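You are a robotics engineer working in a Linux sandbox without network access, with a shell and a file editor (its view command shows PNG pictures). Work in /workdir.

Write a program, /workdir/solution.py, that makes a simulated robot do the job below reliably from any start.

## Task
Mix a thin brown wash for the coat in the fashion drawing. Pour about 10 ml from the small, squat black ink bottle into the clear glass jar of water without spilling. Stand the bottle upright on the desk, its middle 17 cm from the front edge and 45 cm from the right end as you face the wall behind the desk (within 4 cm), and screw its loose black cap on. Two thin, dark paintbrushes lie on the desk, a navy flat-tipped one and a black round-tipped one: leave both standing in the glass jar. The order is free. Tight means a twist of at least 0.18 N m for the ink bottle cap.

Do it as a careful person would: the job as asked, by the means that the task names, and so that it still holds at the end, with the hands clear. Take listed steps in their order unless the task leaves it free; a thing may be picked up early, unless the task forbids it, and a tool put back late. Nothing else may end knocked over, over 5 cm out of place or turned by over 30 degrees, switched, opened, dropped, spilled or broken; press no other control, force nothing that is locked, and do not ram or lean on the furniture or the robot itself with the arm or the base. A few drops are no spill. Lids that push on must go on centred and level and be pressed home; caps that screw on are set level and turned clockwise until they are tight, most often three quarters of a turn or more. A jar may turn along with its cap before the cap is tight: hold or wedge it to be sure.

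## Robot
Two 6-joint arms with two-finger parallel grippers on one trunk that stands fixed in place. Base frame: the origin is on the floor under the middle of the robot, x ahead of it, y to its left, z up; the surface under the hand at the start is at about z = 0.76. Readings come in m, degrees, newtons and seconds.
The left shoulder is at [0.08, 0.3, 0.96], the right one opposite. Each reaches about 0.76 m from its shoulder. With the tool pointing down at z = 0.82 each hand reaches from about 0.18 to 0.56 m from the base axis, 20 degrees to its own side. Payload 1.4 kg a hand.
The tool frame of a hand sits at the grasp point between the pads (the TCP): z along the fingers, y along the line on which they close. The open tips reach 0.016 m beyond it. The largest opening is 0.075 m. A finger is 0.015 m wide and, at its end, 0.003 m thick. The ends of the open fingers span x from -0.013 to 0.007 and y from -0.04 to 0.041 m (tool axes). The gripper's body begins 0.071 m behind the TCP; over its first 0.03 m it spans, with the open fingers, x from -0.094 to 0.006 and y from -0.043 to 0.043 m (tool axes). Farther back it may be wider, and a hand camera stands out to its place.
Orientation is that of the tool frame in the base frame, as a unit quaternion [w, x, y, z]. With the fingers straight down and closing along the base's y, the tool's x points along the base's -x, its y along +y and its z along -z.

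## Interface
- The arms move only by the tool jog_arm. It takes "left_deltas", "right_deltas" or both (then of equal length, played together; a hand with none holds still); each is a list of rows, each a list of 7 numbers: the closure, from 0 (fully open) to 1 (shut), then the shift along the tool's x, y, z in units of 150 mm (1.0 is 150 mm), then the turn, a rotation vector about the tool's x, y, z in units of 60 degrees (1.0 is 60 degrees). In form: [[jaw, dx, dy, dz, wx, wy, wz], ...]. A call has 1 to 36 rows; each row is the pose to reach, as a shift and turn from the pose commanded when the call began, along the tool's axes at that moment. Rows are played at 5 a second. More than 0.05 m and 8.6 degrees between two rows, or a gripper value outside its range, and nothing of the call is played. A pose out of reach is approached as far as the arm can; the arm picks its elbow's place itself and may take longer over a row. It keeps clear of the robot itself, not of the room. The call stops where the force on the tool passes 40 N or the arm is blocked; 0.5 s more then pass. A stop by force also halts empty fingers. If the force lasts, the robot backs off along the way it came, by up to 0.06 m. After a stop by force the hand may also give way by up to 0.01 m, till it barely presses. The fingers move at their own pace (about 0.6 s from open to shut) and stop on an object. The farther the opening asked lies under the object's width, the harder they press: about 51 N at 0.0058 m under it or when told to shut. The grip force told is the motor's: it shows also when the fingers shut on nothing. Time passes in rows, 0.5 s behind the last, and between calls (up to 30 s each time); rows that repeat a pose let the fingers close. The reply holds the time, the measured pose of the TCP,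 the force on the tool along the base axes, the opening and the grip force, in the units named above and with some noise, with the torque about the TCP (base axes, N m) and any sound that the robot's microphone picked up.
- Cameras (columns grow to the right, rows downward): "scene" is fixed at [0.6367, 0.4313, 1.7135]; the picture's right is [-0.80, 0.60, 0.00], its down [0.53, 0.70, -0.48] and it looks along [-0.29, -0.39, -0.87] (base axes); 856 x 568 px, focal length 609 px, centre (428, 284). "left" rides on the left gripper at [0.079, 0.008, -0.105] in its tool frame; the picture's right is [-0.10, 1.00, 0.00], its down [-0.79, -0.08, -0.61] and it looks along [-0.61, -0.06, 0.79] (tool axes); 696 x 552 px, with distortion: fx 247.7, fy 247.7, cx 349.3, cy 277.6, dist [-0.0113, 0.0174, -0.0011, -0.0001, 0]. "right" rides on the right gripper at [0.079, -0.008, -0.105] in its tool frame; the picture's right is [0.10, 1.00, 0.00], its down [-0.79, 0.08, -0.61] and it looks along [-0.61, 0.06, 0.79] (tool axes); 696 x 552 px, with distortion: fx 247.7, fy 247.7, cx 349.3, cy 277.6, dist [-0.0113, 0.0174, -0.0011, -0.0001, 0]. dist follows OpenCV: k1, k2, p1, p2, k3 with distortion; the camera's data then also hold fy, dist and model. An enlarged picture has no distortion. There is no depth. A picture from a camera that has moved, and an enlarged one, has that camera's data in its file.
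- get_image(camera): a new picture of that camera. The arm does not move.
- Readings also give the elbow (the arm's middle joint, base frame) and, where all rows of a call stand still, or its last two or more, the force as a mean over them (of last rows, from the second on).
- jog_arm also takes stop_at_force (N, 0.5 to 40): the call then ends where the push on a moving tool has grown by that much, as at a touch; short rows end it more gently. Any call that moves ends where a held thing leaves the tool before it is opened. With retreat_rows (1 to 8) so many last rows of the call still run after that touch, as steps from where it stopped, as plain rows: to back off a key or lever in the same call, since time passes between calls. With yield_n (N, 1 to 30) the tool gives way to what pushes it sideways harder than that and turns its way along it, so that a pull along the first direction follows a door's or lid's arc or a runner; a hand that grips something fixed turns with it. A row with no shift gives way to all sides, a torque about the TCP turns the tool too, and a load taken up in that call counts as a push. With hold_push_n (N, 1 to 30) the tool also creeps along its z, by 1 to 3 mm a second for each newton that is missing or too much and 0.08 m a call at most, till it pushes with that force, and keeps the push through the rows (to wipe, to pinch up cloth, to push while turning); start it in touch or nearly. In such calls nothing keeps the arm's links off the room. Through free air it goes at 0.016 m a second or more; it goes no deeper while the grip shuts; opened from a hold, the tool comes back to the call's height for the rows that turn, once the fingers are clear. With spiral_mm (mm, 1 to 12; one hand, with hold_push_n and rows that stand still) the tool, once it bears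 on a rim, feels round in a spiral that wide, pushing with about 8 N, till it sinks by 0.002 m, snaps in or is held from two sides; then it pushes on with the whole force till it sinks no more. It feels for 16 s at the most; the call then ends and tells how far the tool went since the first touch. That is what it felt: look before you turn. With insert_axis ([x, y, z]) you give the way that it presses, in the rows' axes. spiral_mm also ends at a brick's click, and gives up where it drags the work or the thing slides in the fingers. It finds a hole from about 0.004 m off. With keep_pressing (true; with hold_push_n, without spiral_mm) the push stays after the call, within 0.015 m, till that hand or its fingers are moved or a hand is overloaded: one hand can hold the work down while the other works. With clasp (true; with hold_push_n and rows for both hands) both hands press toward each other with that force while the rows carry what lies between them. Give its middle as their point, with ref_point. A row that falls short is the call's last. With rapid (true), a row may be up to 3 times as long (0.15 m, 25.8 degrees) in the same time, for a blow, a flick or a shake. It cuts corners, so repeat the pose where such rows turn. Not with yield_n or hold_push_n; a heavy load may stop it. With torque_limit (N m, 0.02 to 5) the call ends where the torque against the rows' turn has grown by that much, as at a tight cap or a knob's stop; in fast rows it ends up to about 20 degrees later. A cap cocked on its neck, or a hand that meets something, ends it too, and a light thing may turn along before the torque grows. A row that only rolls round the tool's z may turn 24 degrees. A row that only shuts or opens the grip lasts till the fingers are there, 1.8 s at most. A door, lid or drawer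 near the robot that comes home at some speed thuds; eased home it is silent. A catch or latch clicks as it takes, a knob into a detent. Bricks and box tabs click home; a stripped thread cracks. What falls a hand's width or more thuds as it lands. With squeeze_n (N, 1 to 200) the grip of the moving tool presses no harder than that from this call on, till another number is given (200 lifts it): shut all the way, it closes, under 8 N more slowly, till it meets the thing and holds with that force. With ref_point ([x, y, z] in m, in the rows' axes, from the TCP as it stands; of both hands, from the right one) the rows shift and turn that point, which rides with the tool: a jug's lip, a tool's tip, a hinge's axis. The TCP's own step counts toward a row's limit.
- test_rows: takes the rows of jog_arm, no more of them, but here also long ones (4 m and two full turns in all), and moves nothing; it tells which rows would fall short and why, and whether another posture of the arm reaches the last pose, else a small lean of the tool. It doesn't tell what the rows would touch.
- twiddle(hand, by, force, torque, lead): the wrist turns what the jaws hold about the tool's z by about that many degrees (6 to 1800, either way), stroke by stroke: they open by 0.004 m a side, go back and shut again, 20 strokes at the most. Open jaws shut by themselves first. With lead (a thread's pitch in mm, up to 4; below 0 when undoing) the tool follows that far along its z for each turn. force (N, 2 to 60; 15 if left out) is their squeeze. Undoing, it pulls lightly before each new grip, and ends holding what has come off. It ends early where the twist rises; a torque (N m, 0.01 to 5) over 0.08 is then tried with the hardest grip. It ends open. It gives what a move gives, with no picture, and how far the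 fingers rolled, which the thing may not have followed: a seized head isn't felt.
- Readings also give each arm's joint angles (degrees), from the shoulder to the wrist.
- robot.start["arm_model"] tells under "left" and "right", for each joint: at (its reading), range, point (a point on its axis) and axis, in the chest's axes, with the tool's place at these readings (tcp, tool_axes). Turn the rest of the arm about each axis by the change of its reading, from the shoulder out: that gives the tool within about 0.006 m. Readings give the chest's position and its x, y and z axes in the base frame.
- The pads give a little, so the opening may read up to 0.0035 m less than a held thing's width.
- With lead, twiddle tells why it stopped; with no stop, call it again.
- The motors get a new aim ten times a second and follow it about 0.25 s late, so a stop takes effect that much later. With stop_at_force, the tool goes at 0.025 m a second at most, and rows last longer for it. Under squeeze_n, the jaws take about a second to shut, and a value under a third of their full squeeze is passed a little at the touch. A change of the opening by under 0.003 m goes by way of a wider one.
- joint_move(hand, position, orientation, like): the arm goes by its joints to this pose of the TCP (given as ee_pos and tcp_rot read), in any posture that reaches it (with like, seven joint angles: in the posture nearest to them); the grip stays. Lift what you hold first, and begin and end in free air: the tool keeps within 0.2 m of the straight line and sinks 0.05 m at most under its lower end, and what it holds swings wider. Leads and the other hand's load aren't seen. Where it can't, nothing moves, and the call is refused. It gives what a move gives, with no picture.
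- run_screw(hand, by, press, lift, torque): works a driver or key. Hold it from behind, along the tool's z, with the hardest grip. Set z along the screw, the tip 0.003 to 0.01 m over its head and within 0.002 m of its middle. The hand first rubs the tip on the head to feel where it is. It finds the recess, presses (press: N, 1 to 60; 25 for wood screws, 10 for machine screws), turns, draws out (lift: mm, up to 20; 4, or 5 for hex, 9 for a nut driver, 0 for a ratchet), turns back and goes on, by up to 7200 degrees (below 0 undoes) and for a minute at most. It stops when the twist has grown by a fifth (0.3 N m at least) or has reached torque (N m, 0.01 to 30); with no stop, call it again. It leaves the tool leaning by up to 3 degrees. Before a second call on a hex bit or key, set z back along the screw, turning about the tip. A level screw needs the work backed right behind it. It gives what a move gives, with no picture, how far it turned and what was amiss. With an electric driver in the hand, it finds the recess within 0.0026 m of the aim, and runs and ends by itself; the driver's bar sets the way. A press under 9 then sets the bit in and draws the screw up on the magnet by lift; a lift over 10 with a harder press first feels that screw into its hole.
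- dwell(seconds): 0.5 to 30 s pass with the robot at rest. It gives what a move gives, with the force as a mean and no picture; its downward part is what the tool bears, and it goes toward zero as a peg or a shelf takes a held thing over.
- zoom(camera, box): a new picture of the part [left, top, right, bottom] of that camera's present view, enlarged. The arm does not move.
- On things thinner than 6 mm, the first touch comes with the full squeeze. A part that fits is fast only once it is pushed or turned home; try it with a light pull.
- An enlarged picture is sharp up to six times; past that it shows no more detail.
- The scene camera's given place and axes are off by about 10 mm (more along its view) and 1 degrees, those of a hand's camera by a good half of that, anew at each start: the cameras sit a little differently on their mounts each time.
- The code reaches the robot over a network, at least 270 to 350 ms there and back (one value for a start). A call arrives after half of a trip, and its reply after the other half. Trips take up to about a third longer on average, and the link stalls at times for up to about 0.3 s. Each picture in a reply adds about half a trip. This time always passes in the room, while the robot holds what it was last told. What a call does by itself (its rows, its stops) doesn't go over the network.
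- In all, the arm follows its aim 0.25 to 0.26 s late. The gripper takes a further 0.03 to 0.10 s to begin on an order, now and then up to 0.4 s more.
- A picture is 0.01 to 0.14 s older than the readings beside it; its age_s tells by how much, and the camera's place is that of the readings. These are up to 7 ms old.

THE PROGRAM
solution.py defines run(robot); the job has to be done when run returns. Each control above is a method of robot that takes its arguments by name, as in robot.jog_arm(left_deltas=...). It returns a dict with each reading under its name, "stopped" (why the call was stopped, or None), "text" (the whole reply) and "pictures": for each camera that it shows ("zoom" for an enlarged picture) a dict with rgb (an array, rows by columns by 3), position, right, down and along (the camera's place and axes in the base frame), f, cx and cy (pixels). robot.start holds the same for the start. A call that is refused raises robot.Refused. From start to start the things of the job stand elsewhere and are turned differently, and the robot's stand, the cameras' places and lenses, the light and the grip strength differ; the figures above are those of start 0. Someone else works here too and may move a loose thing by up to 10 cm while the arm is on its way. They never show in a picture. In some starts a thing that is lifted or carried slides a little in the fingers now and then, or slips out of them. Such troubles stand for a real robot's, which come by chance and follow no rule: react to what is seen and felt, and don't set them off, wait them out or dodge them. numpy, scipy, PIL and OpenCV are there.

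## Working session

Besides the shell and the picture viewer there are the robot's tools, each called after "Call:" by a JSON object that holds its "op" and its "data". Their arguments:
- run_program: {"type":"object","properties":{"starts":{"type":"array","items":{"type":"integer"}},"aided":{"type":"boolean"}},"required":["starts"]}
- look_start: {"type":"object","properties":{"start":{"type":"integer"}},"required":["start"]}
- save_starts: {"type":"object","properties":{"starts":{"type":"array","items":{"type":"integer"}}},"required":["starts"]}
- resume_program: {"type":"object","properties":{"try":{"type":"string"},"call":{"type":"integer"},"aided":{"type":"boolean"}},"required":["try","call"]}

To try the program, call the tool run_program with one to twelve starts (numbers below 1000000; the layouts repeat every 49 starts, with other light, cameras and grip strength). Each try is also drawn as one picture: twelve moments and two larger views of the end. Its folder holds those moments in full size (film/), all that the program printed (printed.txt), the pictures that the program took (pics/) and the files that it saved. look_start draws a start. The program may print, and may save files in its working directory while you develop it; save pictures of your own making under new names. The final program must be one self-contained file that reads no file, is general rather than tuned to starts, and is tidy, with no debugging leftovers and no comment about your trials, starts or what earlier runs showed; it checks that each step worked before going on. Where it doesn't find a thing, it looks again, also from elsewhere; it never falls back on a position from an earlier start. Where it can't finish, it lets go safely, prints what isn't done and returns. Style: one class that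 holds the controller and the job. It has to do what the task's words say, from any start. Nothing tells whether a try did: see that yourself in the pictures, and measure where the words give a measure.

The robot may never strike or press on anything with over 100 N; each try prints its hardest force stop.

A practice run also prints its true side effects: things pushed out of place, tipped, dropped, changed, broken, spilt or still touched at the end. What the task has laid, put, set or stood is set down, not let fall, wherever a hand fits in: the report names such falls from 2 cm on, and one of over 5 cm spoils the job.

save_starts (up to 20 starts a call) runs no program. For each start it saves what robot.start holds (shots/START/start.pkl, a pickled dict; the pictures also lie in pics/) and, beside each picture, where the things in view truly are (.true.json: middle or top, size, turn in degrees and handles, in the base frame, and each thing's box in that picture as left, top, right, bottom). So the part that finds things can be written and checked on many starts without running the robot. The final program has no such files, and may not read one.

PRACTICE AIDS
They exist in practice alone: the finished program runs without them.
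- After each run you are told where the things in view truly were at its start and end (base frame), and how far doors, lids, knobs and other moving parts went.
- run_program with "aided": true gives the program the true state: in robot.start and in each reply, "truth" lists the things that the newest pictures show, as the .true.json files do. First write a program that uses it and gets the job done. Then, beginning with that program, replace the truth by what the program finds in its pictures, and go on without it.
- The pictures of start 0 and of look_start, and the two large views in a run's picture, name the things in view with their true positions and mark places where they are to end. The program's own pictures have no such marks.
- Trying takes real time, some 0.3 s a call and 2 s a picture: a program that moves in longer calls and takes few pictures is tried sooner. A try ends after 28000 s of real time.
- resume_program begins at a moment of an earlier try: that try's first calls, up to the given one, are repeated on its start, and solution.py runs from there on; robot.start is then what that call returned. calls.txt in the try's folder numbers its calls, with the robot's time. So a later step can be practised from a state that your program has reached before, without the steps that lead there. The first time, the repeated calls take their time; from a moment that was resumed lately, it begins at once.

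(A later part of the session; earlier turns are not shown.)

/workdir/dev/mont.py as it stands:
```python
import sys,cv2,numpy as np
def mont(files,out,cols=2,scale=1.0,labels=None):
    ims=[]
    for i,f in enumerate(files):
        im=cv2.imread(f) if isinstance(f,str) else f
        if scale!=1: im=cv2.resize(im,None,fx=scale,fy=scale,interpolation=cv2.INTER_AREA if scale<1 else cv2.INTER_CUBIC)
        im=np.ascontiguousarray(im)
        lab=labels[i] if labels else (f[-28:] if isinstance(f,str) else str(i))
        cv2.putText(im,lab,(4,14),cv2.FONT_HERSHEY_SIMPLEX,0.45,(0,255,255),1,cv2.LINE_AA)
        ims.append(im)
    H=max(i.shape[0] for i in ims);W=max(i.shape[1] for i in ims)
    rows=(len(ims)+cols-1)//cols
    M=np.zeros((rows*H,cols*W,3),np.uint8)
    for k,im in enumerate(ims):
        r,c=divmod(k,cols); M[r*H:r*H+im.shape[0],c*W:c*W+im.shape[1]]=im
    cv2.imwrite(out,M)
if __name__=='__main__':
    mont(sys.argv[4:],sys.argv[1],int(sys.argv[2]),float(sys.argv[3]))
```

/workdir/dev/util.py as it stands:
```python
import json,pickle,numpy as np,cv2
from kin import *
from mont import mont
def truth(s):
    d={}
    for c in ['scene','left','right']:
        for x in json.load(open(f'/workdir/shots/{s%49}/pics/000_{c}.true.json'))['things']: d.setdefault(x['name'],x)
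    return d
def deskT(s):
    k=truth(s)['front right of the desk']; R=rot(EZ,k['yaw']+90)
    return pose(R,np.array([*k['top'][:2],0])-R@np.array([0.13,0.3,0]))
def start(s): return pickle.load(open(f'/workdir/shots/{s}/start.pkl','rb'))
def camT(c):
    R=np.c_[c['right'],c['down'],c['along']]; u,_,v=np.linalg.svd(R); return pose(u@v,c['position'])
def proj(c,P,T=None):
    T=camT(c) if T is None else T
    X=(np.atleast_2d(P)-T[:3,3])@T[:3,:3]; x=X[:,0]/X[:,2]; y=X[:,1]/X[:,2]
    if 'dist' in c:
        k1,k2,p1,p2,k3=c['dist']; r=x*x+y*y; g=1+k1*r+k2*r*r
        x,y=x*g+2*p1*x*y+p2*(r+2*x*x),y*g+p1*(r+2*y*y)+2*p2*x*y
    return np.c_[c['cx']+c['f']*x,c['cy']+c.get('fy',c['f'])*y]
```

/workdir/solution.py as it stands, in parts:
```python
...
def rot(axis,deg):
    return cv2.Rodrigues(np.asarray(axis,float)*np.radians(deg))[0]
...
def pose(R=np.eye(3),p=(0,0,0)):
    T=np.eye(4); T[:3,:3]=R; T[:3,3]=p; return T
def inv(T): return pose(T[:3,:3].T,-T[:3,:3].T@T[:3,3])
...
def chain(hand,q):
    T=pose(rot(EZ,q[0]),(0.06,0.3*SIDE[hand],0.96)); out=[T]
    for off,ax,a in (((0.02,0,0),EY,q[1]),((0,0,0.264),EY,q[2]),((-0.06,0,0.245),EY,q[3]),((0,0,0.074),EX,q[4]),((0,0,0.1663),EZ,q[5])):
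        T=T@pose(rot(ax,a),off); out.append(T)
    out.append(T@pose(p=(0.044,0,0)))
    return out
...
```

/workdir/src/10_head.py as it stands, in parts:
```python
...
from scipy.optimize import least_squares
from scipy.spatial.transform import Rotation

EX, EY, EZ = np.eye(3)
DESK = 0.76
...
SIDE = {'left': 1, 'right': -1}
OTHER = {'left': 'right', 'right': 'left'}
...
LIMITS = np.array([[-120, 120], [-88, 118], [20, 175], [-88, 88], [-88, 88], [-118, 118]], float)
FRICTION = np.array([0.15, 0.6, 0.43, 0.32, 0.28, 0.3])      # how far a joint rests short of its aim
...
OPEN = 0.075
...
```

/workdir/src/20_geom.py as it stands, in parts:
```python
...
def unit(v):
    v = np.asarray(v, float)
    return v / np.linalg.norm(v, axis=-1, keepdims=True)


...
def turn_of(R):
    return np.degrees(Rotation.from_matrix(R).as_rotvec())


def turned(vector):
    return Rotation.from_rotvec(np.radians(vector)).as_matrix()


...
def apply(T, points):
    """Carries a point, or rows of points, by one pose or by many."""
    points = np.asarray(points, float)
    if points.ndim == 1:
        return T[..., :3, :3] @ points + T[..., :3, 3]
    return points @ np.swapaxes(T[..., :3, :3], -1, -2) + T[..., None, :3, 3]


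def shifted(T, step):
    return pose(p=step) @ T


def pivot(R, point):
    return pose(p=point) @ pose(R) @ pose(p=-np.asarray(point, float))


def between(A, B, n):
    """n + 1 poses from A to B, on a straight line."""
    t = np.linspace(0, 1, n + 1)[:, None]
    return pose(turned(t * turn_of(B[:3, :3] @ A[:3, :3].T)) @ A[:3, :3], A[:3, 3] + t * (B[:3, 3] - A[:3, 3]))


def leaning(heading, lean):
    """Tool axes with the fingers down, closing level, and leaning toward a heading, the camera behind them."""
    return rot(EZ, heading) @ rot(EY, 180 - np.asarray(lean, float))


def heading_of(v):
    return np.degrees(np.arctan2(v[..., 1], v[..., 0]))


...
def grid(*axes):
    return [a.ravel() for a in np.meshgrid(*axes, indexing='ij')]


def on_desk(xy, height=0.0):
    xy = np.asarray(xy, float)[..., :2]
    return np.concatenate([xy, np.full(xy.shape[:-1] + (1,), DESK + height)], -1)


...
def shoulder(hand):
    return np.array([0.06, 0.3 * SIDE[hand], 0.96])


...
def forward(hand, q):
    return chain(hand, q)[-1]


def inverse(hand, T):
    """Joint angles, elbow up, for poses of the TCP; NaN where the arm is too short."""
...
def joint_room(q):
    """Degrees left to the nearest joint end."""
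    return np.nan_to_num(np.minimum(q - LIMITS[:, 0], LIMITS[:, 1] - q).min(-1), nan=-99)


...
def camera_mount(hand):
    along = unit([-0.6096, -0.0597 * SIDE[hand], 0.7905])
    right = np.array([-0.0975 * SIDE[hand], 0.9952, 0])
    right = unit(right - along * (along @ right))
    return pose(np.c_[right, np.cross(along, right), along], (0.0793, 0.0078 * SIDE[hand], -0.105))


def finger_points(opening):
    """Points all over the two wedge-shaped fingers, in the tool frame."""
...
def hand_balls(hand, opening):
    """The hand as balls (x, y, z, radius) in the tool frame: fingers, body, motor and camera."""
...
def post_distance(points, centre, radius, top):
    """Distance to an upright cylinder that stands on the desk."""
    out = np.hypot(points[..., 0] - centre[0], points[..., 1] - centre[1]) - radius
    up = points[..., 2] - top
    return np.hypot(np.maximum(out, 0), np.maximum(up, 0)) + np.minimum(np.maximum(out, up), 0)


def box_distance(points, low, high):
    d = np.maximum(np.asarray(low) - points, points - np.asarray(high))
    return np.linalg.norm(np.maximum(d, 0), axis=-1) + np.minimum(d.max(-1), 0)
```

```bash
cd /workdir; cat > src/30_vision.py <<'E'


# ---------------------------------------------------------------- pictures

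def make_view(picture, T=None):
    """A picture with its lens and pose, and with its colours sorted."""
    if T is None:
        u, _, v = np.linalg.svd(np.c_[picture['right'], picture['down'], picture['along']])
        T = pose(u @ v, picture['position'])
    rgb = np.asarray(picture['rgb'])
    log = np.log(cv2.GaussianBlur(rgb.astype(np.float32), (0, 0), 0.8) + 4)
    red, yellow = log[..., 0] - log[..., 1], log[..., 1] - log[..., 2]
    return SimpleNamespace(
        rgb=rgb, T=T, f=picture['f'], centre=np.array([picture['cx'], picture['cy']]) - 0.5,
        dist=np.asarray(picture.get('dist', np.zeros(5)), float), red=red, yellow=yellow,
        light=np.log(rgb.astype(np.float32) @ np.float32([0.35, 0.5, 0.15]) + 5),
        desk=(red > 0.1) & (red < 0.56) & (yellow > 0.54) & (log[..., 0] > 4.1),
        clear=np.ones(rgb.shape[:2], bool), hand=None)


def project(view, points):
    """Pixels of points in the base frame; far outside the picture for points that it cannot show."""
    X = (np.asarray(points, float) - view.T[:3, 3]) @ view.T[:3, :3]
    z = np.maximum(X[..., 2], 1e-4)
    x, y = X[..., 0] / z, X[..., 1] / z
    r = np.minimum(x * x + y * y, 4.0)
    k1, k2, p1, p2, _ = view.dist
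    g = 1 + k1 * r + k2 * r * r
    uv = np.stack([x * g + 2 * p1 * x * y + p2 * (r + 2 * x * x), y * g + p1 * (r + 2 * y * y) + 2 * p2 * x * y], -1)
    return np.where((r < 4.0)[..., None], view.centre + view.f * uv, -9999.0)


def rays(view, uv):
    """Directions, in the camera's frame, through pixels."""
    n = (np.asarray(uv, float).reshape(-1, 1, 2) - view.centre) / view.f
    n = cv2.undistortPoints(n, np.eye(3), view.dist).reshape(-1, 2)
    return np.c_[n, np.ones(len(n))]


def hit(T, directions, height=0.0):
    """Where a camera's rays meet a level plane."""
    d = directions @ T[:3, :3].T
    return T[:3, 3] + d * ((DESK + height - T[2, 3]) / d[:, 2])[:, None]


def sample(image, uv, outside=0.0):
    """An image's values at pixels of any shape."""
    flat = np.asarray(uv, np.float32).reshape(-1, 2)
    padded = np.zeros((-(-len(flat) // 1024) * 1024, 2), np.float32)
    padded[:len(flat)] = flat
    values = cv2.remap(np.asarray(image, np.float32), padded.reshape(-1, 1024, 2), None, cv2.INTER_LINEAR,
                       borderValue=(outside,) * 4)
    return values.reshape((-1,) + image.shape[2:])[:len(flat)].reshape(uv.shape[:-1] + image.shape[2:])


def make_plan(low, high, step):
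    """A top-down grid on the desk's plane."""
    x, y = np.meshgrid(np.arange(low[0], high[0], step), np.arange(low[1], high[1], step), indexing='ij')
    return SimpleNamespace(low=np.array(low[:2], float), step=step, points=on_desk(np.stack([x, y], -1)))


def footprint(view, points):
    """The size of a pixel on the desk."""
    d = points - view.T[:3, 3]
    far = np.linalg.norm(d, axis=-1)
    return far / view.f * np.maximum(d @ view.T[:3, 2] / far, 0) ** 1.5 / np.sqrt(np.abs(d[..., 2]) / far)


def blur_within(image, mask, sigma):
    mask = mask.astype(np.float32)
    return cv2.GaussianBlur(image * mask, (0, 0), sigma) / np.maximum(cv2.GaussianBlur(mask, (0, 0), sigma), 1e-4)


def grain(view, plan):
    """The fine pattern of the bare desk from above, and where the view shows it."""
    uv = project(view, plan.points)
    bare = cv2.erode((view.desk & view.clear).astype(np.uint8), np.ones((5, 5), np.uint8))
    mask = (sample(bare, uv) > 0.99) & (footprint(view, plan.points) < 0.003)
    light = sample(view.light, uv)
    pattern = blur_within(light, mask, 0.0012 / plan.step) - blur_within(light, mask, 0.005 / plan.step)
    return np.clip(pattern, -0.025, 0.025) * mask, mask


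def match_patches(pattern, mask, reference, half, reach, stride):
    """Pairs of cells at which patches of one pattern recur in another."""
    pairs = []
    filled = cv2.blur(mask.astype(np.float32), (2 * half + 1,) * 2)
    for i, j in zip(*grid(np.arange(half, mask.shape[0] - half, stride), np.arange(half, mask.shape[1] - half, stride))):
        if filled[i, j] < 0.7:
            continue
        i0, j0 = max(i - half - reach, 0), max(j - half - reach, 0)
        window = reference[i0:i + half + reach + 1, j0:j + half + reach + 1]
        if np.count_nonzero(window) < 0.3 * window.size:
            continue
        r = cv2.matchTemplate(window + 1e-4, pattern[i - half:i + half + 1, j - half:j + half + 1], cv2.TM_CCORR_NORMED)
        a, b = np.unravel_index(r.argmax(), r.shape)
        if r[a, b] > 0.3 and 0 < a < r.shape[0] - 1 and 0 < b < r.shape[1] - 1:
            da = (r[a - 1, b] - r[a + 1, b]) / (2 * (r[a - 1, b] - 2 * r[a, b] + r[a + 1, b]) - 1e-9)
            db = (r[a, b - 1] - r[a, b + 1]) / (2 * (r[a, b - 1] - 2 * r[a, b] + r[a, b + 1]) - 1e-9)
            pairs.append((i, j, i0 + half + a + da, j0 + half + b + db))
    return np.array(pairs).reshape(-1, 4)


def nudged(T, x):
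    """A pose turned about its own origin by x[:3] degrees and shifted by x[3:] millimetres."""
    return pose(turned(x[:3]) @ T[:3, :3], T[:3, 3] + np.asarray(x[3:]) / 1000)


def fit_camera(T, directions, points):
    """The camera pose near T whose rays meet the desk at the points, the misses in mm, and the fit's sharpness."""
    for _ in range(4):
        trials = np.array([(hit(nudged(T, x), directions) - points)[:, :2].ravel() * 1000
                           for x in np.r_[np.zeros((1, 6)), 0.01 * np.eye(6)]])
        weight = 1 / np.sqrt(1 + (trials[0] / max(2 * np.median(np.abs(trials[0])), 0.4)) ** 2)
        J = (trials[1:] - trials[0]).T / 0.01 * weight[:, None]
        T = nudged(T, -np.linalg.solve(J.T @ J + 1e-3 * np.eye(6), J.T @ (trials[0] * weight)))
    return T, (hit(T, directions) - points)[:, :2].ravel() * 1000, J.T @ J


def locate(view, plan, reference, rough):
    """Moves a view to the pose at which it matches the desk's grain; gives the matches, or None."""
    begun = view.T
    stages = ((22, 75, 30, 0.005),) * rough + ((20, 14, 20, 0.002), (16, 4, 14, 0.0012))
    for half, reach, stride, tolerance in stages:
        pairs = match_patches(*grain(view, plan), reference, half, reach, stride)
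        seen, true = plan.low + pairs[:, :2] * plan.step, plan.low + pairs[:, 2:] * plan.step
        good = cv2.findHomography(seen, true, cv2.RANSAC, tolerance, maxIters=4000)[1] if len(pairs) >= 10 else None
        if good is None or good.sum() < 9:
            view.T = begun
            return None
        good = good.ravel() > 0
        directions, points = (on_desk(seen[good]) - view.T[:3, 3]) @ view.T[:3, :3], on_desk(true[good])
        view.T, _, sharpness = fit_camera(view.T, directions, points)
    if len(points) < 30:
        view.T = begun
        return None
    keep = np.linspace(0, len(points) - 1, min(len(points), 150)).astype(int)
    spread = np.sqrt(np.diag(np.linalg.inv(sharpness + 1e-3 * np.eye(6)))) * 0.8
    return SimpleNamespace(directions=directions[keep], points=points[keep], spread=spread)


def finger_tips(views, hand):
    """Rays to the tips of the open fingers, which stay dark while the desk passes behind them."""
    view = SimpleNamespace(**{**vars(views[0]), 'T': camera_mount(hand)})
    light = np.percentile([v.light - np.median(v.light[v.desk]) for v in views], 75, axis=0)
    light = cv2.resize(np.exp(light).astype(np.float32), None, fx=4, fy=4, interpolation=cv2.INTER_CUBIC)
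    tips = []
    for u, v in project(view, FINGER_TIPS):
        left, top = int(4 * (u - 45)), int(4 * (v - 45))
        part = light[top:top + 400, left:left + 360]
        dark = part < (np.percentile(part, 3) + np.median(part[:40])) / 2
        labels, count = ndimage.label(dark)
        sizes = ndimage.sum(dark, labels, np.arange(1, count + 1))
        rows, columns = np.nonzero(labels == 1 + np.argmax(sizes))
        near = rows <= rows.min() + 4
        tips.append(((left + columns[near].mean() + 0.5) / 4 - 0.5, (top + rows.min()) / 4 - 0.5))
    return rays(view, tips)
E
cat >> src/10_head.py <<'E'
FINGER_TIPS = np.array([[0.006, -0.039, 0.0155], [0.006, 0.039, 0.0155]])
# Usual errors of an arm: joint zeros, turn and shift of its camera, turn and shift of its foot (degrees, mm).
ERROR_MEAN = np.r_[0, 0.2, -0.1, np.zeros(10), -1.0, np.zeros(4)]
ERROR_SPREAD = np.r_[1.2, 0.5, 0.5, 2, 2, 2, 0.6, 0.6, 0.6, 5, 5, 10, 0.2, 0.3, 0.2, 1, 1, 1]
SLACK = 0.14                                                 # unread play of the first joint
E
cat > src/50_control.py <<'E'


class InkWash:
    """The controller and the job."""

    def __init__(self, robot):
        self.robot = robot
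        self.now = robot.start
        self.errors = {hand: ERROR_MEAN.copy() for hand in SIDE}
        self.aim = {hand: None for hand in SIDE}             # commanded joints, None where unknown
        self.lead = {hand: np.zeros(6) for hand in SIDE}     # how far the aim runs ahead against friction
        self.slack = {hand: 0.0 for hand in SIDE}
        self.jaw = {hand: OPEN for hand in SIDE}
        self.load = {hand: np.zeros((0, 4)) for hand in SIDE}    # what a hand carries, as balls
        self.random = np.random.default_rng(0)
        self.scene = make_view(robot.start['pictures']['scene']).T
        self.plan = make_plan((0.1, -0.66), (0.88, 0.66), 0.001)
        self.reference = None
        self.fixes = []                                      # hand pictures that were located on the desk
        self.tips = {}
        self.desk = None
        self.posts = {}                                      # upright obstacles: centre, radius, top
        self.floor = DESK + 0.13                             # nothing goes lower until the desk is known

    # ------------------------------------------------------------ where the arms are

    def call(self, name, **arguments):
        reply = getattr(self.robot, name)(**arguments)
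        if 'left_ee_pos' in reply:
            self.now = reply
        return reply

    def joints(self, hand):
        """The joint readings, sharpened with the finer reading of the TCP."""
        j, s = self.now[hand + '_joint angles'], SIDE[hand]
        q = np.array([-s * j[0], j[1], j[3], j[4], -s * (j[5] - 90), -s * j[6]])
        p = forward(hand, q + np.r_[np.zeros((1, 6)), 0.01 * np.eye(6)])[:, :3, 3]
        J = (p[1:] - p[0]).T / 0.01
        return q + J.T @ np.linalg.solve(J @ J.T + 0.003 ** 2 * np.eye(3), self.now[hand + '_ee_pos'] - p[0])

    def opening(self, hand):
        return self.now[hand + '_opening']

    @staticmethod
    def foot(hand, errors):
        return pose(p=errors[15:] / 1000) @ pivot(turned(errors[12:15]), shoulder(hand))

    def true_chain(self, hand, q, errors=None, slack=None):
        errors = self.errors[hand] if errors is None else errors
        slack = self.slack[hand] if slack is None else slack
        q = q + errors[:6] + sag(hand, q) + np.multiply.outer(slack, np.eye(6)[0])
        foot = self.foot(hand, errors)
        return [foot @ frame for frame in chain(hand, q)]

    def tcp(self, hand):
        return self.true_chain(hand, self.joints(hand))[-1]

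    def mount(self, hand, errors=None):
        errors = self.errors[hand] if errors is None else errors
        return camera_mount(hand) @ pose(turned(errors[6:9]), errors[9:12] / 1000)

    def solve(self, hand, T):
        """The joint readings at which the TCP truly is at T."""
        q = inverse(hand, inv(self.foot(hand, self.errors[hand])) @ T)
        return q - self.errors[hand][:6] - sag(hand, q) - self.slack[hand] * np.eye(6)[0]

    # ------------------------------------------------------------ free room

    def balls(self, hand, q, opening=None, loaded=True):
        """Centres and radii of balls that cover an arm, its hand and its load."""
        frames = self.true_chain(hand, q)
        own = hand_balls(hand, self.opening(hand) if opening is None else opening)
        own = np.r_[own, self.load[hand]] if loaded else own
        arm = np.stack([apply(frames[link], centre) for link, centre, _ in ARM_BALLS], -2)
        return (np.concatenate([apply(frames[-1], own[:, :3]), arm], -2),
                np.r_[own[:, 3], [radius for _, _, radius in ARM_BALLS]])

    def room(self, hand, q, opening=None, ignore=(), loaded=True, other=None):
        """The least distance from an arm to anything, for each set of joint angles; 'desk', 'other' and the
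        names of posts may be ignored."""
        q = np.atleast_2d(q)
        result = np.full(len(q), -1.0)
        others, other_radii = self.balls(OTHER[hand], self.joints(OTHER[hand]) if other is None else other)
        for chunk in np.array_split(np.nonzero(joint_room(q) > 0)[0], 1 + len(q) // 400):
            if not len(chunk):
                continue
            p, radius = self.balls(hand, q[chunk], opening, loaded)
            d = np.minimum(box_distance(p, (-0.11, -0.41, 0.82), (0.125, 0.41, 0.9)) - 0.01,
                           post_distance(p, (0, 0), 0.04, 2.0))
            d = np.minimum(d, post_distance(p, (0, 0), 0.1, 0.9))
            if 'desk' not in ignore:
                d = np.minimum(d, p[..., 2] - self.floor)
            if self.desk is not None:
                local = apply(inv(self.desk), p)
                d = np.minimum(d, box_distance(local, (0.24, -2, 1.215), (2, 3, 3)))
                d = np.minimum(d, box_distance(local, (0.52, -2, 0), (2, 3, DESK + 0.11)))
                d = np.minimum(d, box_distance(local, (0.64, -2, 0), (2, 3, 3)))
                d = np.minimum(d, box_distance(local, (0.1, -2, 0), (2, -0.03, DESK + 0.12)))
            for name, (centre, post_radius, top) in self.posts.items():
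                if name not in ignore:
                    d = np.minimum(d, post_distance(p, centre, post_radius, top))
            d = (d - radius).min(-1)
            if 'other' not in ignore:
                close = np.nonzero(box_distance(p, others.min(0), others.max(0)).min(-1) < 0.13)[0]
                for k in close:
                    gaps = cdist(p[k], others) - radius[:, None] - other_radii
                    d[k] = min(d[k], gaps.min() - 0.005)
            result[chunk] = d
        return result

    @staticmethod
    def joint_line(a, b):
        return np.linspace(a, b, 2 + int(np.abs(b - a).max() / 1.5))

    def line(self, hand, A, B):
        steps = max(np.linalg.norm(B[:3, 3] - A[:3, 3]) / 0.005, np.linalg.norm(turn_of(B[:3, :3] @ A[:3, :3].T)) / 2)
        return self.solve(hand, between(A, B, 1 + int(steps)))

    def passable(self, hand, path, margin, ignore=()):
        """Whether a path keeps the margin; near its ends it may come as close as they are."""
        if joint_room(path).min() <= 0 or np.abs(np.diff(path, axis=0)).max() > 12:
            return False
        room = self.room(hand, path, ignore=ignore)
        run = np.r_[0, np.cumsum(np.linalg.norm(np.diff(forward(hand, path)[:, :3, 3], axis=0), axis=1))]
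        need = np.minimum(room[0] + 0.15 * run, room[-1] + 0.15 * (run[-1] - run)) - 0.002
        return bool(np.all(room >= np.minimum(margin, need)))

    def route(self, hand, goal, level=False, margin=0.025):
        """A free path to the goal's joint angles. A level one turns the load only about the vertical."""
        begin = self.joints(hand)
        A, B = self.true_chain(hand, begin)[-1], self.true_chain(hand, goal)[-1]

        def join(stops):
            if level:
                poses = self.true_chain(hand, np.array(stops))[-1]
                return np.concatenate([self.line(hand, a, b) for a, b in zip(poses, poses[1:])])
            return np.concatenate([self.joint_line(a, b) for a, b in zip(stops, stops[1:])])

        def raised(T, q, height, inward):
            to_foot = unit((shoulder(hand) - T[:3, 3]) * (1, 1, 0))
            up = self.solve(hand, shifted(T, max(height - T[2, 3], 0) * EZ + inward * to_foot))
            return up if joint_room(up) > 0 else q

        def options():
            yield []
            for height in DESK + np.array([0.08, 0.12, 0.16, 0.2, 0.25]):
                for inward in (0, 0.04):
                    yield [raised(A, begin, height, inward), raised(B, goal, height, inward)]
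            for _ in range(250):
                height, inward = DESK + self.random.uniform(0.03, 0.24, 2), self.random.uniform(0, 0.08, 2)
                first, last = raised(A, begin, height[0], inward[0]), raised(B, goal, height[1], inward[1])
                if level:
                    middle = between(*self.true_chain(hand, np.array([first, last]))[-1], 2)[1]
                    middle = self.solve(hand, shifted(middle, self.random.normal(0, (0.08, 0.08, 0.03))))
                else:
                    middle = (first + last) / 2 + self.random.normal(0, (15, 15, 15, 25, 20, 30))
                if joint_room(middle) > 0:
                    yield [first, middle, last]

        for need in (margin, margin / 2):
            for stops in options():
                path = join([begin, *stops, goal])
                if self.passable(hand, path, need):
                    return path
        return None

    # ------------------------------------------------------------ moving

    def send(self, hand, aims, jaws=None, **options):
        """Plays commanded joint angles as rows."""
        steps = inv(forward(hand, self.aim[hand])) @ forward(hand, np.array(aims))
        jaws = np.full(len(steps), self.jaw[hand]) if jaws is None else jaws
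        rows = np.c_[1 - np.clip(jaws, 0, OPEN) / OPEN, steps[:, :3, 3] / 0.15, turn_of(steps[:, :3, :3]) / 60]
        before = self.joints(hand)
        reply = self.call('jog_arm', **{hand + '_deltas': rows.tolist()}, **options)
        self.jaw[hand], self.aim[hand] = jaws[-1], np.array(aims[-1])
        self.lead[hand] = self.aim[hand] - self.joints(hand)
        passed = np.r_[before[0], np.array(aims)[2:-4, 0], self.joints(hand)[0]]
        for step in np.diff(passed):
            self.slack[hand] = float(np.clip(self.slack[hand] - step, -SLACK, SLACK))
        if reply['stopped'] or np.abs(self.lead[hand]).max() > 4:
            self.aim[hand] = self.joints(hand)
            self.lead[hand] = np.zeros(6)
            self.adrift[hand] = True
        return reply

    def anchor(self, hand):
        """Makes the commanded pose known again, by commanding the present one outright."""
        q = self.joints(hand)
        T = forward(hand, q)
        x, y, z, w = Rotation.from_matrix(T[:3, :3]).as_quat()
        try:
            self.call('joint_move', hand=hand, position=T[:3, 3].tolist(), orientation=[w, x, y, z])
        except self.robot.Refused:
            return
        self.aim[hand], self.lead[hand], self.adrift[hand] = q, q - self.joints(hand), False

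    def follow(self, hand, path, speed=1.0, **options):
        """Runs along a path of joint angles, easing in and out and leading each joint by its friction."""
        T = forward(hand, path)
        run = np.maximum(np.linalg.norm(np.diff(T[:, :3, 3], axis=0), axis=1) / 0.032,
                         np.linalg.norm(turn_of(T[1:, :3, :3] @ inv(T[:-1])[:, :3, :3]), axis=1) / 6.5)
        run = np.r_[0, np.cumsum(np.maximum(run, np.abs(np.diff(path, axis=0)).max(1) / 8) + 1e-6)] / speed
        count = int(np.ceil(run[-1])) + 2
        pace = np.minimum(np.minimum(np.arange(1, count + 1), np.arange(count, 0, -1)) / 2.0, 1)
        marks = np.cumsum(pace) / pace.sum() * run[-1]
        stops = np.stack([np.interp(marks, run, path[:, j]) for j in range(6)], -1)
        lead, last, aims = self.lead[hand].copy(), path[0].copy(), []
        for q in stops:
            moved = np.abs(q - last) > 0.08
            way = np.sign(q - last)
            kept = np.clip(lead * way, 0.5 * FRICTION, 1.3 * FRICTION)
            lead = np.where(moved, way * np.where(lead * way > 0, kept, 0.75 * FRICTION), lead)
            last = np.where(moved, q, last)
            aims.append(np.clip(q + lead, LIMITS[:, 0] - 3, LIMITS[:, 1]))
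        for part in np.array_split(np.array(aims), 1 + (len(aims) - 1) // 36):
            reply = self.send(hand, part, **options)
            if reply['stopped']:
                return reply['stopped']
        return None

    def settle(self, hand, T, tolerance=0.0008, point=np.zeros(3)):
        """Creeps against the joints' friction till a point of the tool is where the pose T has it."""
        for _ in range(7):
            q = self.joints(hand)
            true = self.true_chain(hand, q + np.r_[np.zeros((1, 6)), 0.01 * np.eye(6)])[-1]
            miss = apply(T, point) - apply(true[0], point)
            twist = turn_of(T[:3, :3] @ true[0, :3, :3].T)
            if np.linalg.norm(miss) < tolerance and np.linalg.norm(twist) < 1000 * tolerance:
                break
            J = np.c_[(apply(true[1:], point) - apply(true[0], point)) * 1000,
                      turn_of(true[1:, :3, :3] @ true[0, :3, :3].T) * 0.7].T / 0.01
            lead = self.lead[hand]
            cost = np.full(6, 0.3)
            for _ in range(3):
                step = np.linalg.solve(J.T @ J + np.diag(cost), J.T @ np.r_[miss * 1000, twist * 0.7])
                cost = np.where(step * lead < 0, np.maximum(cost, 2.5), cost)
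            way = np.sign(step)
            lead = np.where(np.abs(step) > 0.04, way * np.maximum(lead * way + 0.03, 0.7 * FRICTION) + step, lead)
            lead = np.clip(lead, -1.5 - 2 * FRICTION, 1.5 + 2 * FRICTION)
            if self.send(hand, [np.clip(q + lead, LIMITS[:, 0] - 3, LIMITS[:, 1])])['stopped']:
                break
        return np.linalg.norm(apply(T, point) - apply(self.tcp(hand), point))

    def travel(self, hand, goal, level=False, speed=1.0, margin=0.025):
        """Goes through free room to joint angles or to a pose."""
        goal = self.solve(hand, goal) if np.ndim(goal) == 2 else goal
        if self.adrift[hand]:
            self.anchor(hand)
        path = self.route(hand, goal, level, margin) if joint_room(goal) > 0 else None
        if path is None:
            raise RuntimeError(f'the {hand} hand finds no free way')
        stopped = self.follow(hand, path, speed)
        if stopped:
            raise RuntimeError(f'the {hand} hand was stopped: {stopped}')

    def slide(self, hand, T, speed=0.4, tolerance=None, point=np.zeros(3), **options):
        """Goes straight to a pose nearby; tells why it was stopped, if it was."""
        path = self.line(hand, self.tcp(hand), T)
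        if np.isnan(path).any():
            goal = self.solve(hand, T)
            if np.isnan(goal).any():
                raise RuntimeError(f'the {hand} hand cannot reach that far')
            path = self.joint_line(self.joints(hand), goal)
        stopped = self.follow(hand, np.clip(path, LIMITS[:, 0] - 3, LIMITS[:, 1]), speed, **options)
        if tolerance and not stopped:
            self.settle(hand, T, tolerance, point)
        return stopped

    def grip(self, hand, opening, force=200, rows=3):
        """Opens or shuts the fingers where they are; gives the opening reached."""
        self.send(hand, [self.aim[hand]] * rows, np.full(rows, opening), squeeze_n=force)
        return self.opening(hand)
E
sed -i 's/^from scipy.spatial.transform/from scipy.spatial.distance import cdist\nfrom scipy.spatial.transform/' src/10_head.py
python3 - <<'E'
p='/workdir/src/50_control.py'; s=open(p).read()
s=s.replace("""        self.aim = {hand: None for hand in SIDE}             # commanded joints, None where unknown
""","""        self.aim = {hand: self.joints(hand) for hand in SIDE}    # the commanded joint angles
        self.adrift = {hand: True for hand in SIDE}          # whether they are only guessed
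""")
open(p,'w').write(s)
E
cat > src/60_survey.py <<'E'

    # ------------------------------------------------------------ looking

    def mask_arms(self, view, hands=SIDE):
        """Marks the pixels that the arms may cover."""
        covered = np.zeros(view.clear.shape, np.uint8)
        for hand in hands:
            centres, radii = self.balls(hand, self.joints(hand))
            depths = (centres - view.T[:3, 3]) @ view.T[:3, 2]
            for uv, radius, depth in zip(project(view, centres), radii, depths):
                if depth > 0.02 and uv[0] > -9000:
                    size = int(view.f * (radius + 0.012) / depth * 1.15)
                    cv2.circle(covered, (int(uv[0]), int(uv[1])), size, 1, -1)
        view.clear &= covered == 0

    def mask_own_hand(self, view, hand):
        """Marks the pixels that the camera's own gripper covers."""
        local = SimpleNamespace(**{**vars(view), 'T': self.mount(hand)})
        fingers = finger_points(self.opening(hand))
        body = np.stack(grid((-0.1, -0.04, 0.008), (-0.07, 0, 0.07), (-0.06, -0.09, -0.105)), -1)
        covered = np.zeros(view.clear.shape, np.uint8)
        for part in (fingers[fingers[:, 1] < 0], fingers[fingers[:, 1] > 0], body):
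            uv = project(local, part) if len(part) else np.zeros((0, 2))
            if np.any(uv[:, 0] > -9000):
                cv2.fillConvexPoly(covered, cv2.convexHull(uv[uv[:, 0] > -9000].astype(np.int32)), 1)
        size = 2 * int(view.f / 90) + 1
        view.clear &= cv2.dilate(covered, np.ones((size, size), np.uint8)) == 0

    def zoom(self, camera, T, points, least):
        """An enlarged picture around points, at least so many pixels of the whole view wide."""
        whole = make_view(self.robot.start['pictures'][camera], T)
        uv = project(whole, np.atleast_2d(points))
        uv = uv[uv[:, 0] > -9000]
        size = np.array(whole.rgb.shape[1::-1])
        if not len(uv):
            return None
        low, high = np.clip(uv.min(0), 0, size), np.clip(uv.max(0), 0, size)
        if np.any(uv.max(0) < 8) or np.any(uv.min(0) > size - 8):
            return None
        half = size / 2 * min(max(((high - low) / size).max(), least / size[0]), 1)
        middle = np.clip((low + high) / 2, half, size - half)
        box = [int(v) for v in np.r_[middle - half, middle + half]]
        view = make_view(self.call('zoom', camera=camera, box=box)['pictures']['zoom'], T)
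        view.hand = camera if camera in SIDE else None
        self.mask_arms(view, [hand for hand in SIDE if hand != camera])
        if view.hand:
            self.mask_own_hand(view, camera)
        return view

    def look(self, hand, fix=True, rough=False):
        """A picture of a hand's camera. Where it shows enough of the desk, it adds to the arm's calibration."""
        picture = self.call('get_image', camera=hand)['pictures'][hand]
        view = make_view(picture, self.tcp(hand) @ self.mount(hand))
        view.hand, view.q, view.slack = hand, self.joints(hand), self.slack[hand]
        self.mask_arms(view, [OTHER[hand]])
        self.mask_own_hand(view, hand)
        view.match = locate(view, self.plan, self.reference, rough) if fix else None
        if view.match is not None:
            self.fixes.append(view)
            if not rough:
                self.fit_arms()
        return view

    def scene_tiles(self):
        """The desk within reach, as enlarged pictures of the scene camera."""
        tiles = []
        for x, y in zip(*grid((0.3, 0.66), (-0.42, 0.0, 0.42))):
            corners = on_desk(np.stack(grid((x - 0.19, x + 0.19), (y - 0.22, y + 0.22)), -1))
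            tiles.append(self.zoom('scene', self.scene, corners, 140))
        return [tile for tile in tiles if tile is not None]

    def draw_reference(self, tiles):
        total, count = 0, 0
        for tile in tiles:
            tile.T = self.scene
            pattern, mask = grain(tile, self.plan)
            total, count = total + pattern, count + mask
        self.reference = (total / np.maximum(count, 1)).astype(np.float32)

    # ------------------------------------------------------------ calibration

    def arm_misfit(self, hand, errors, views, carry=lambda T: T):
        """How far an arm with these errors is from explaining its pictures, in standard deviations."""
        misfit = [(errors - ERROR_MEAN) / ERROR_SPREAD]
        mount = self.mount(hand, errors)
        if views:
            q, slack = np.array([v.q for v in views]), np.array([v.slack for v in views])
            model = self.true_chain(hand, q, errors, slack)[-1] @ mount
            seen = carry(np.array([v.T for v in views]))
            off = np.c_[turn_of(seen[:, :3, :3] @ inv(model)[:, :3, :3]), (seen - model)[:, :3, 3] * 1000]
            misfit.append((off / np.hypot([v.match.spread for v in views], (0.08,) * 3 + (0.35,) * 3)).ravel())
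        if hand in self.tips:
            tips = apply(inv(mount), FINGER_TIPS)
            misfit.append((tips / tips[:, 2:] - self.tips[hand])[:, :2].ravel() / 0.003)
        return np.concatenate(misfit)

    def fit_arms(self):
        for hand in SIDE:
            views = [view for view in self.fixes if view.hand == hand]
            self.errors[hand] = least_squares(lambda errors: self.arm_misfit(hand, errors, views), self.errors[hand],
                                              loss='soft_l1', f_scale=2, x_scale=ERROR_SPREAD, max_nfev=8).x

    def calibrate(self):
        """Finds the scene camera's true pose and the errors of both arms from the located pictures."""
        seen = [(view.match.points - self.scene[:3, 3]) @ self.scene[:3, :3] for view in self.fixes]

        def refit(tilt):
            scene = nudged(self.scene, np.r_[tilt, 0, 0, 0, 0])
            return scene, [fit_camera(v.T, v.match.directions, hit(scene, s)) for v, s in zip(self.fixes, seen)]

        tilt = least_squares(lambda t: np.concatenate([fit[1] for fit in refit(t - 1)[1]] + [(t - 1) * 0.3]),
                             np.ones(2), loss='soft_l1', f_scale=0.4, diff_step=0.02, max_nfev=8).x - 1
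        self.scene, fits = refit(tilt)
        for view, fit in zip(self.fixes, fits):
            view.T = fit[0]
        centre = on_desk(self.scene[:3, 3])

        def carried(x, T):
            R = rot(EZ, x[2])
            return pose(R @ T[..., :3, :3],
                        centre + (1 + x[3] / 1000) * (T[..., :3, 3] - centre) @ R.T + np.r_[x[:2], 0] / 1000)

        def misfit(x):
            return np.concatenate([x[:4] / (12, 12, 1.2, 20)] + [
                self.arm_misfit(hand, errors, [v for v in self.fixes if v.hand == hand], lambda T: carried(x, T))
                for hand, errors in zip(SIDE, np.split(x[4:], 2))])

        x = least_squares(misfit, np.r_[np.zeros(4), ERROR_MEAN, ERROR_MEAN], max_nfev=15).x
        x = least_squares(misfit, x, loss='soft_l1', f_scale=2, max_nfev=15).x
        self.errors = dict(zip(SIDE, np.split(x[4:], 2)))
        self.scene = carried(x, self.scene)
        for view in self.fixes:
            view.T = carried(x, view.T)

    def park(self, hand):
        """Draws an arm back to its own side, out of the cameras' way."""
        self.travel(hand, np.array([SIDE[hand] * 58, -5, 112, 38, 0, 0.0]))

    def survey_postures(self, hand, count):
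        """Varied postures from which a hand's camera sees much of the desk's grain."""
        n = 2500
        place = np.c_[self.random.uniform((0.22, -0.6), (0.68, 0.6), (n, 2)), self.random.uniform(0.92, 1.0, n)]
        heading = heading_of(place - shoulder(hand)) + self.random.uniform(-90, 90, n)
        R = leaning(heading, self.random.uniform(0, 60, n)) @ rot(EZ, self.random.uniform(-180, 180, n))
        q = self.solve(hand, pose(R, place))
        q = q[(joint_room(q) > 6) & (q[:, 2] > 45)]
        q = q[self.room(hand, q) > 0.03]
        known = ndimage.uniform_filter((self.reference != 0).astype(np.float32), 31)
        through = np.c_[np.stack(grid(np.linspace(-1.1, 1.1, 9), np.linspace(-1.0, -0.15, 5)), -1), np.ones(45)]
        share = []
        for T in self.true_chain(hand, q)[-1] @ self.mount(hand):
            points = hit(T, through)
            near = ((through @ T[:3, :3].T)[:, 2] < 0) & (np.linalg.norm(points - T[:3, 3], axis=1) < 0.5)
            share.append(np.mean(near * sample(known, ((points[:, :2] - self.plan.low) / self.plan.step)[:, ::-1])))
        share = np.array(share)
        if not len(q):
            return []
        q = q[share >= min(0.45, np.sort(share)[::-1][:40][-1])]
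        scale = np.array([18, 18, 25, 25, 18, 55])
        chosen = [np.argmin(np.linalg.norm((q - np.median(q, 0)) / scale, axis=1))]
        while len(chosen) < min(count, len(q)):
            chosen.append(np.argmax(cdist(q / scale, q[chosen] / scale).min(1)))
        left, order = list(q[chosen]), [self.joints(hand)]
        while left:
            order.append(left.pop(int(np.argmin([np.abs(p - order[-1]).max() for p in left]))))
        return order[1:]

    def survey(self):
        """Finds the desk, calibrates the cameras and the arms, and gives the pictures taken."""
        first = make_view(self.robot.start['pictures']['scene'])
        self.desk = find_desk([first])[0]
        for hand in SIDE:
            self.anchor(hand)
            self.slide(hand, shifted(self.tcp(hand), 0.035 * EZ), speed=0.6)
            self.park(hand)
        whole = make_view(self.call('get_image', camera='scene')['pictures']['scene'], self.scene)
        self.desk = find_desk([first, whole])[0]
        tiles = self.scene_tiles()
        self.draw_reference(tiles)
        views = []
        for hand in SIDE:
            for count in (7, 6):
                for q in self.survey_postures(hand, count):
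                    path = self.route(hand, q)
                    if path is not None and not self.follow(hand, path):
                        self.call('dwell', seconds=0.5)
                        views.append(self.look(hand, rough=True))
                if sum(view.hand == hand for view in self.fixes) >= 5:
                    break
            else:
                raise RuntimeError(f'the {hand} camera does not recognise the desk')
            self.tips[hand] = finger_tips([view for view in self.fixes if view.hand == hand], hand)
            self.park(hand)
        self.calibrate()
        self.draw_reference(tiles)
        whole.T = self.scene
        return whole, tiles, [view for view in views if view.match is not None]
E
cat > src/40_find.py <<'E'


# ---------------------------------------------------------------- finding things

def find_desk(views):
    """The desk's frame (front right corner, x toward the wall, y to the left), and whether the right end was seen."""
    plan = make_plan((-0.5, -1.3), (1.5, 1.0), 0.005)
    bare, shown = np.zeros(plan.points.shape[:2]), np.zeros(plan.points.shape[:2])
    for view in views:
        uv = project(view, plan.points)
        weight = (footprint(view, plan.points) < 0.008) / (footprint(view, plan.points) + 0.002)
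        bare += weight * sample(view.desk, uv)
        shown += weight * sample(view.clear & (view.desk | (view.light > np.median(view.light[view.desk]) - 0.8)), uv)
    desk = ndimage.binary_opening(bare > np.maximum(0.5 * shown, 1), iterations=3)
    labels, count = ndimage.label(desk)
    desk = np.isin(labels, 1 + np.nonzero(ndimage.sum(desk, labels, np.arange(1, count + 1)) > 200)[0])
    beyond = (shown > 1) & (bare < 0.2 * shown)
    rim = plan.points[ndimage.binary_dilation(beyond, iterations=2) & desk & ~ndimage.binary_erosion(desk)][:, :2]
    inside = plan.points[desk][::3, :2]
    if len(inside) < 500:
        raise RuntimeError('the desk is not in view')

    def edge(normal):
        offset = np.percentile(inside @ normal, 0.3)
        along = rim @ normal
        on = np.abs(along - offset) < 0.008
        return on.sum(), np.median(along[on]) - plan.step / 2 if on.any() else offset, rim[on]

    angle = max(np.arange(-62, 62, 0.5), key=lambda a: edge(rot(EZ, a)[:2, 0])[0] + 0.5 * edge(rot(EZ, a)[:2, 1])[0])
    front = edge(rot(EZ, angle)[:2, 0])[2] @ rot(EZ, angle)[:2, :2]
    angle -= np.degrees(np.polyfit(front[:, 1], front[:, 0], 1)[0])
    R = rot(EZ, angle)
    support, right, _ = edge(R[:2, 1])
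    return pose(R, R @ (edge(R[:2, 0])[1], right, 0)), support > 20
E
cat > dev/build.sh <<'E'
#!/bin/bash
cd /workdir; cat src/[1-8]*.py ${1:-src/90_run.py} > solution.py; cat src/[1-8]*.py > dev/core.py; python3 -m py_compile solution.py && echo built
E
chmod +x dev/build.sh; echo "" > dev/empty.py; dev/build.sh dev/empty.py
cat > dev/t7.py <<'E'
import sys; sys.path.insert(0,'dev')
from util import start,deskT
from core import *
for s in range(52):
    st=start(s); D=deskT(s); E,ok=find_desk([make_view(st['pictures']['scene'])]); d=inv(D)@E
    g=apply(d,(0.17,0.45,0))-(0.17,0.45,0)
    print(f'{s}:{g[0]*1000:.0f},{g[1]*1000:.0f},{turn_of(d[:3,:3])[2]:.1f},{int(ok)}',end='  ')
E
time python3 dev/t7.py
```

```text
built
0:-19,-43,-1.7,1  1:-7,-8,0.0,1  2:5,29,1.2,1  3:24,60,1.1,1  4:-3,-17,-0.0,1  5:-18,29,-0.7,0  6:-3,23,-1.0,1  7:-13,48,-0.1,1  8:-8,28,-0.1,1  9:-25,3,-0.9,0  10:9,-15,1.3,1  11:-11,-50,-1.9,1  12:-17,8,0.1,1  13:4,-26,-1.1,1  14:7,-2,-0.1,1  15:17,-7,0.5,1  16:6,-4,-0.4,0  17:-55,-1,-0.7,1  18:33,7,0.0,1  19:-12,-10,-0.8,0  20:-5,-12,-1.4,1  21:-4,-5,-0.6,1  22:6,-16,-0.5,1  23:6,-7,-1.0,0  24:-17,13,0.4,1  25:-5,-21,-3.0,1  26:-1,23,-0.3,1  27:11,-8,0.3,1  28:4,2,-0.4,0  29:15,31,0.6,0  30:-2,12,0.2,0  31:-25,-0,-0.8,1  32:219,-278,89.1,1  33:2,-28,0.2,1  34:-19,-48,-1.8,1  35:47,37,0.3,1  36:-4,22,-0.7,1  37:7,7,-0.2,1  38:-7,30,0.6,0  39:13,-1,-0.4,1  40:-23,-18,-0.0,1  41:-11,5,0.5,0  42:6,-3,-0.1,1  43:1,16,-0.8,0  44:2,-28,0.3,1  45:7,-5,-0.0,0  46:-14,13,0.9,1  47:2,-17,0.3,1  48:3,20,0.9,1  49:19,23,1.1,1  50:-12,-9,0.5,1  51:21,12,0.3,1  
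real	0m5.543s
user	0m5.169s
sys	0m0.467s
```

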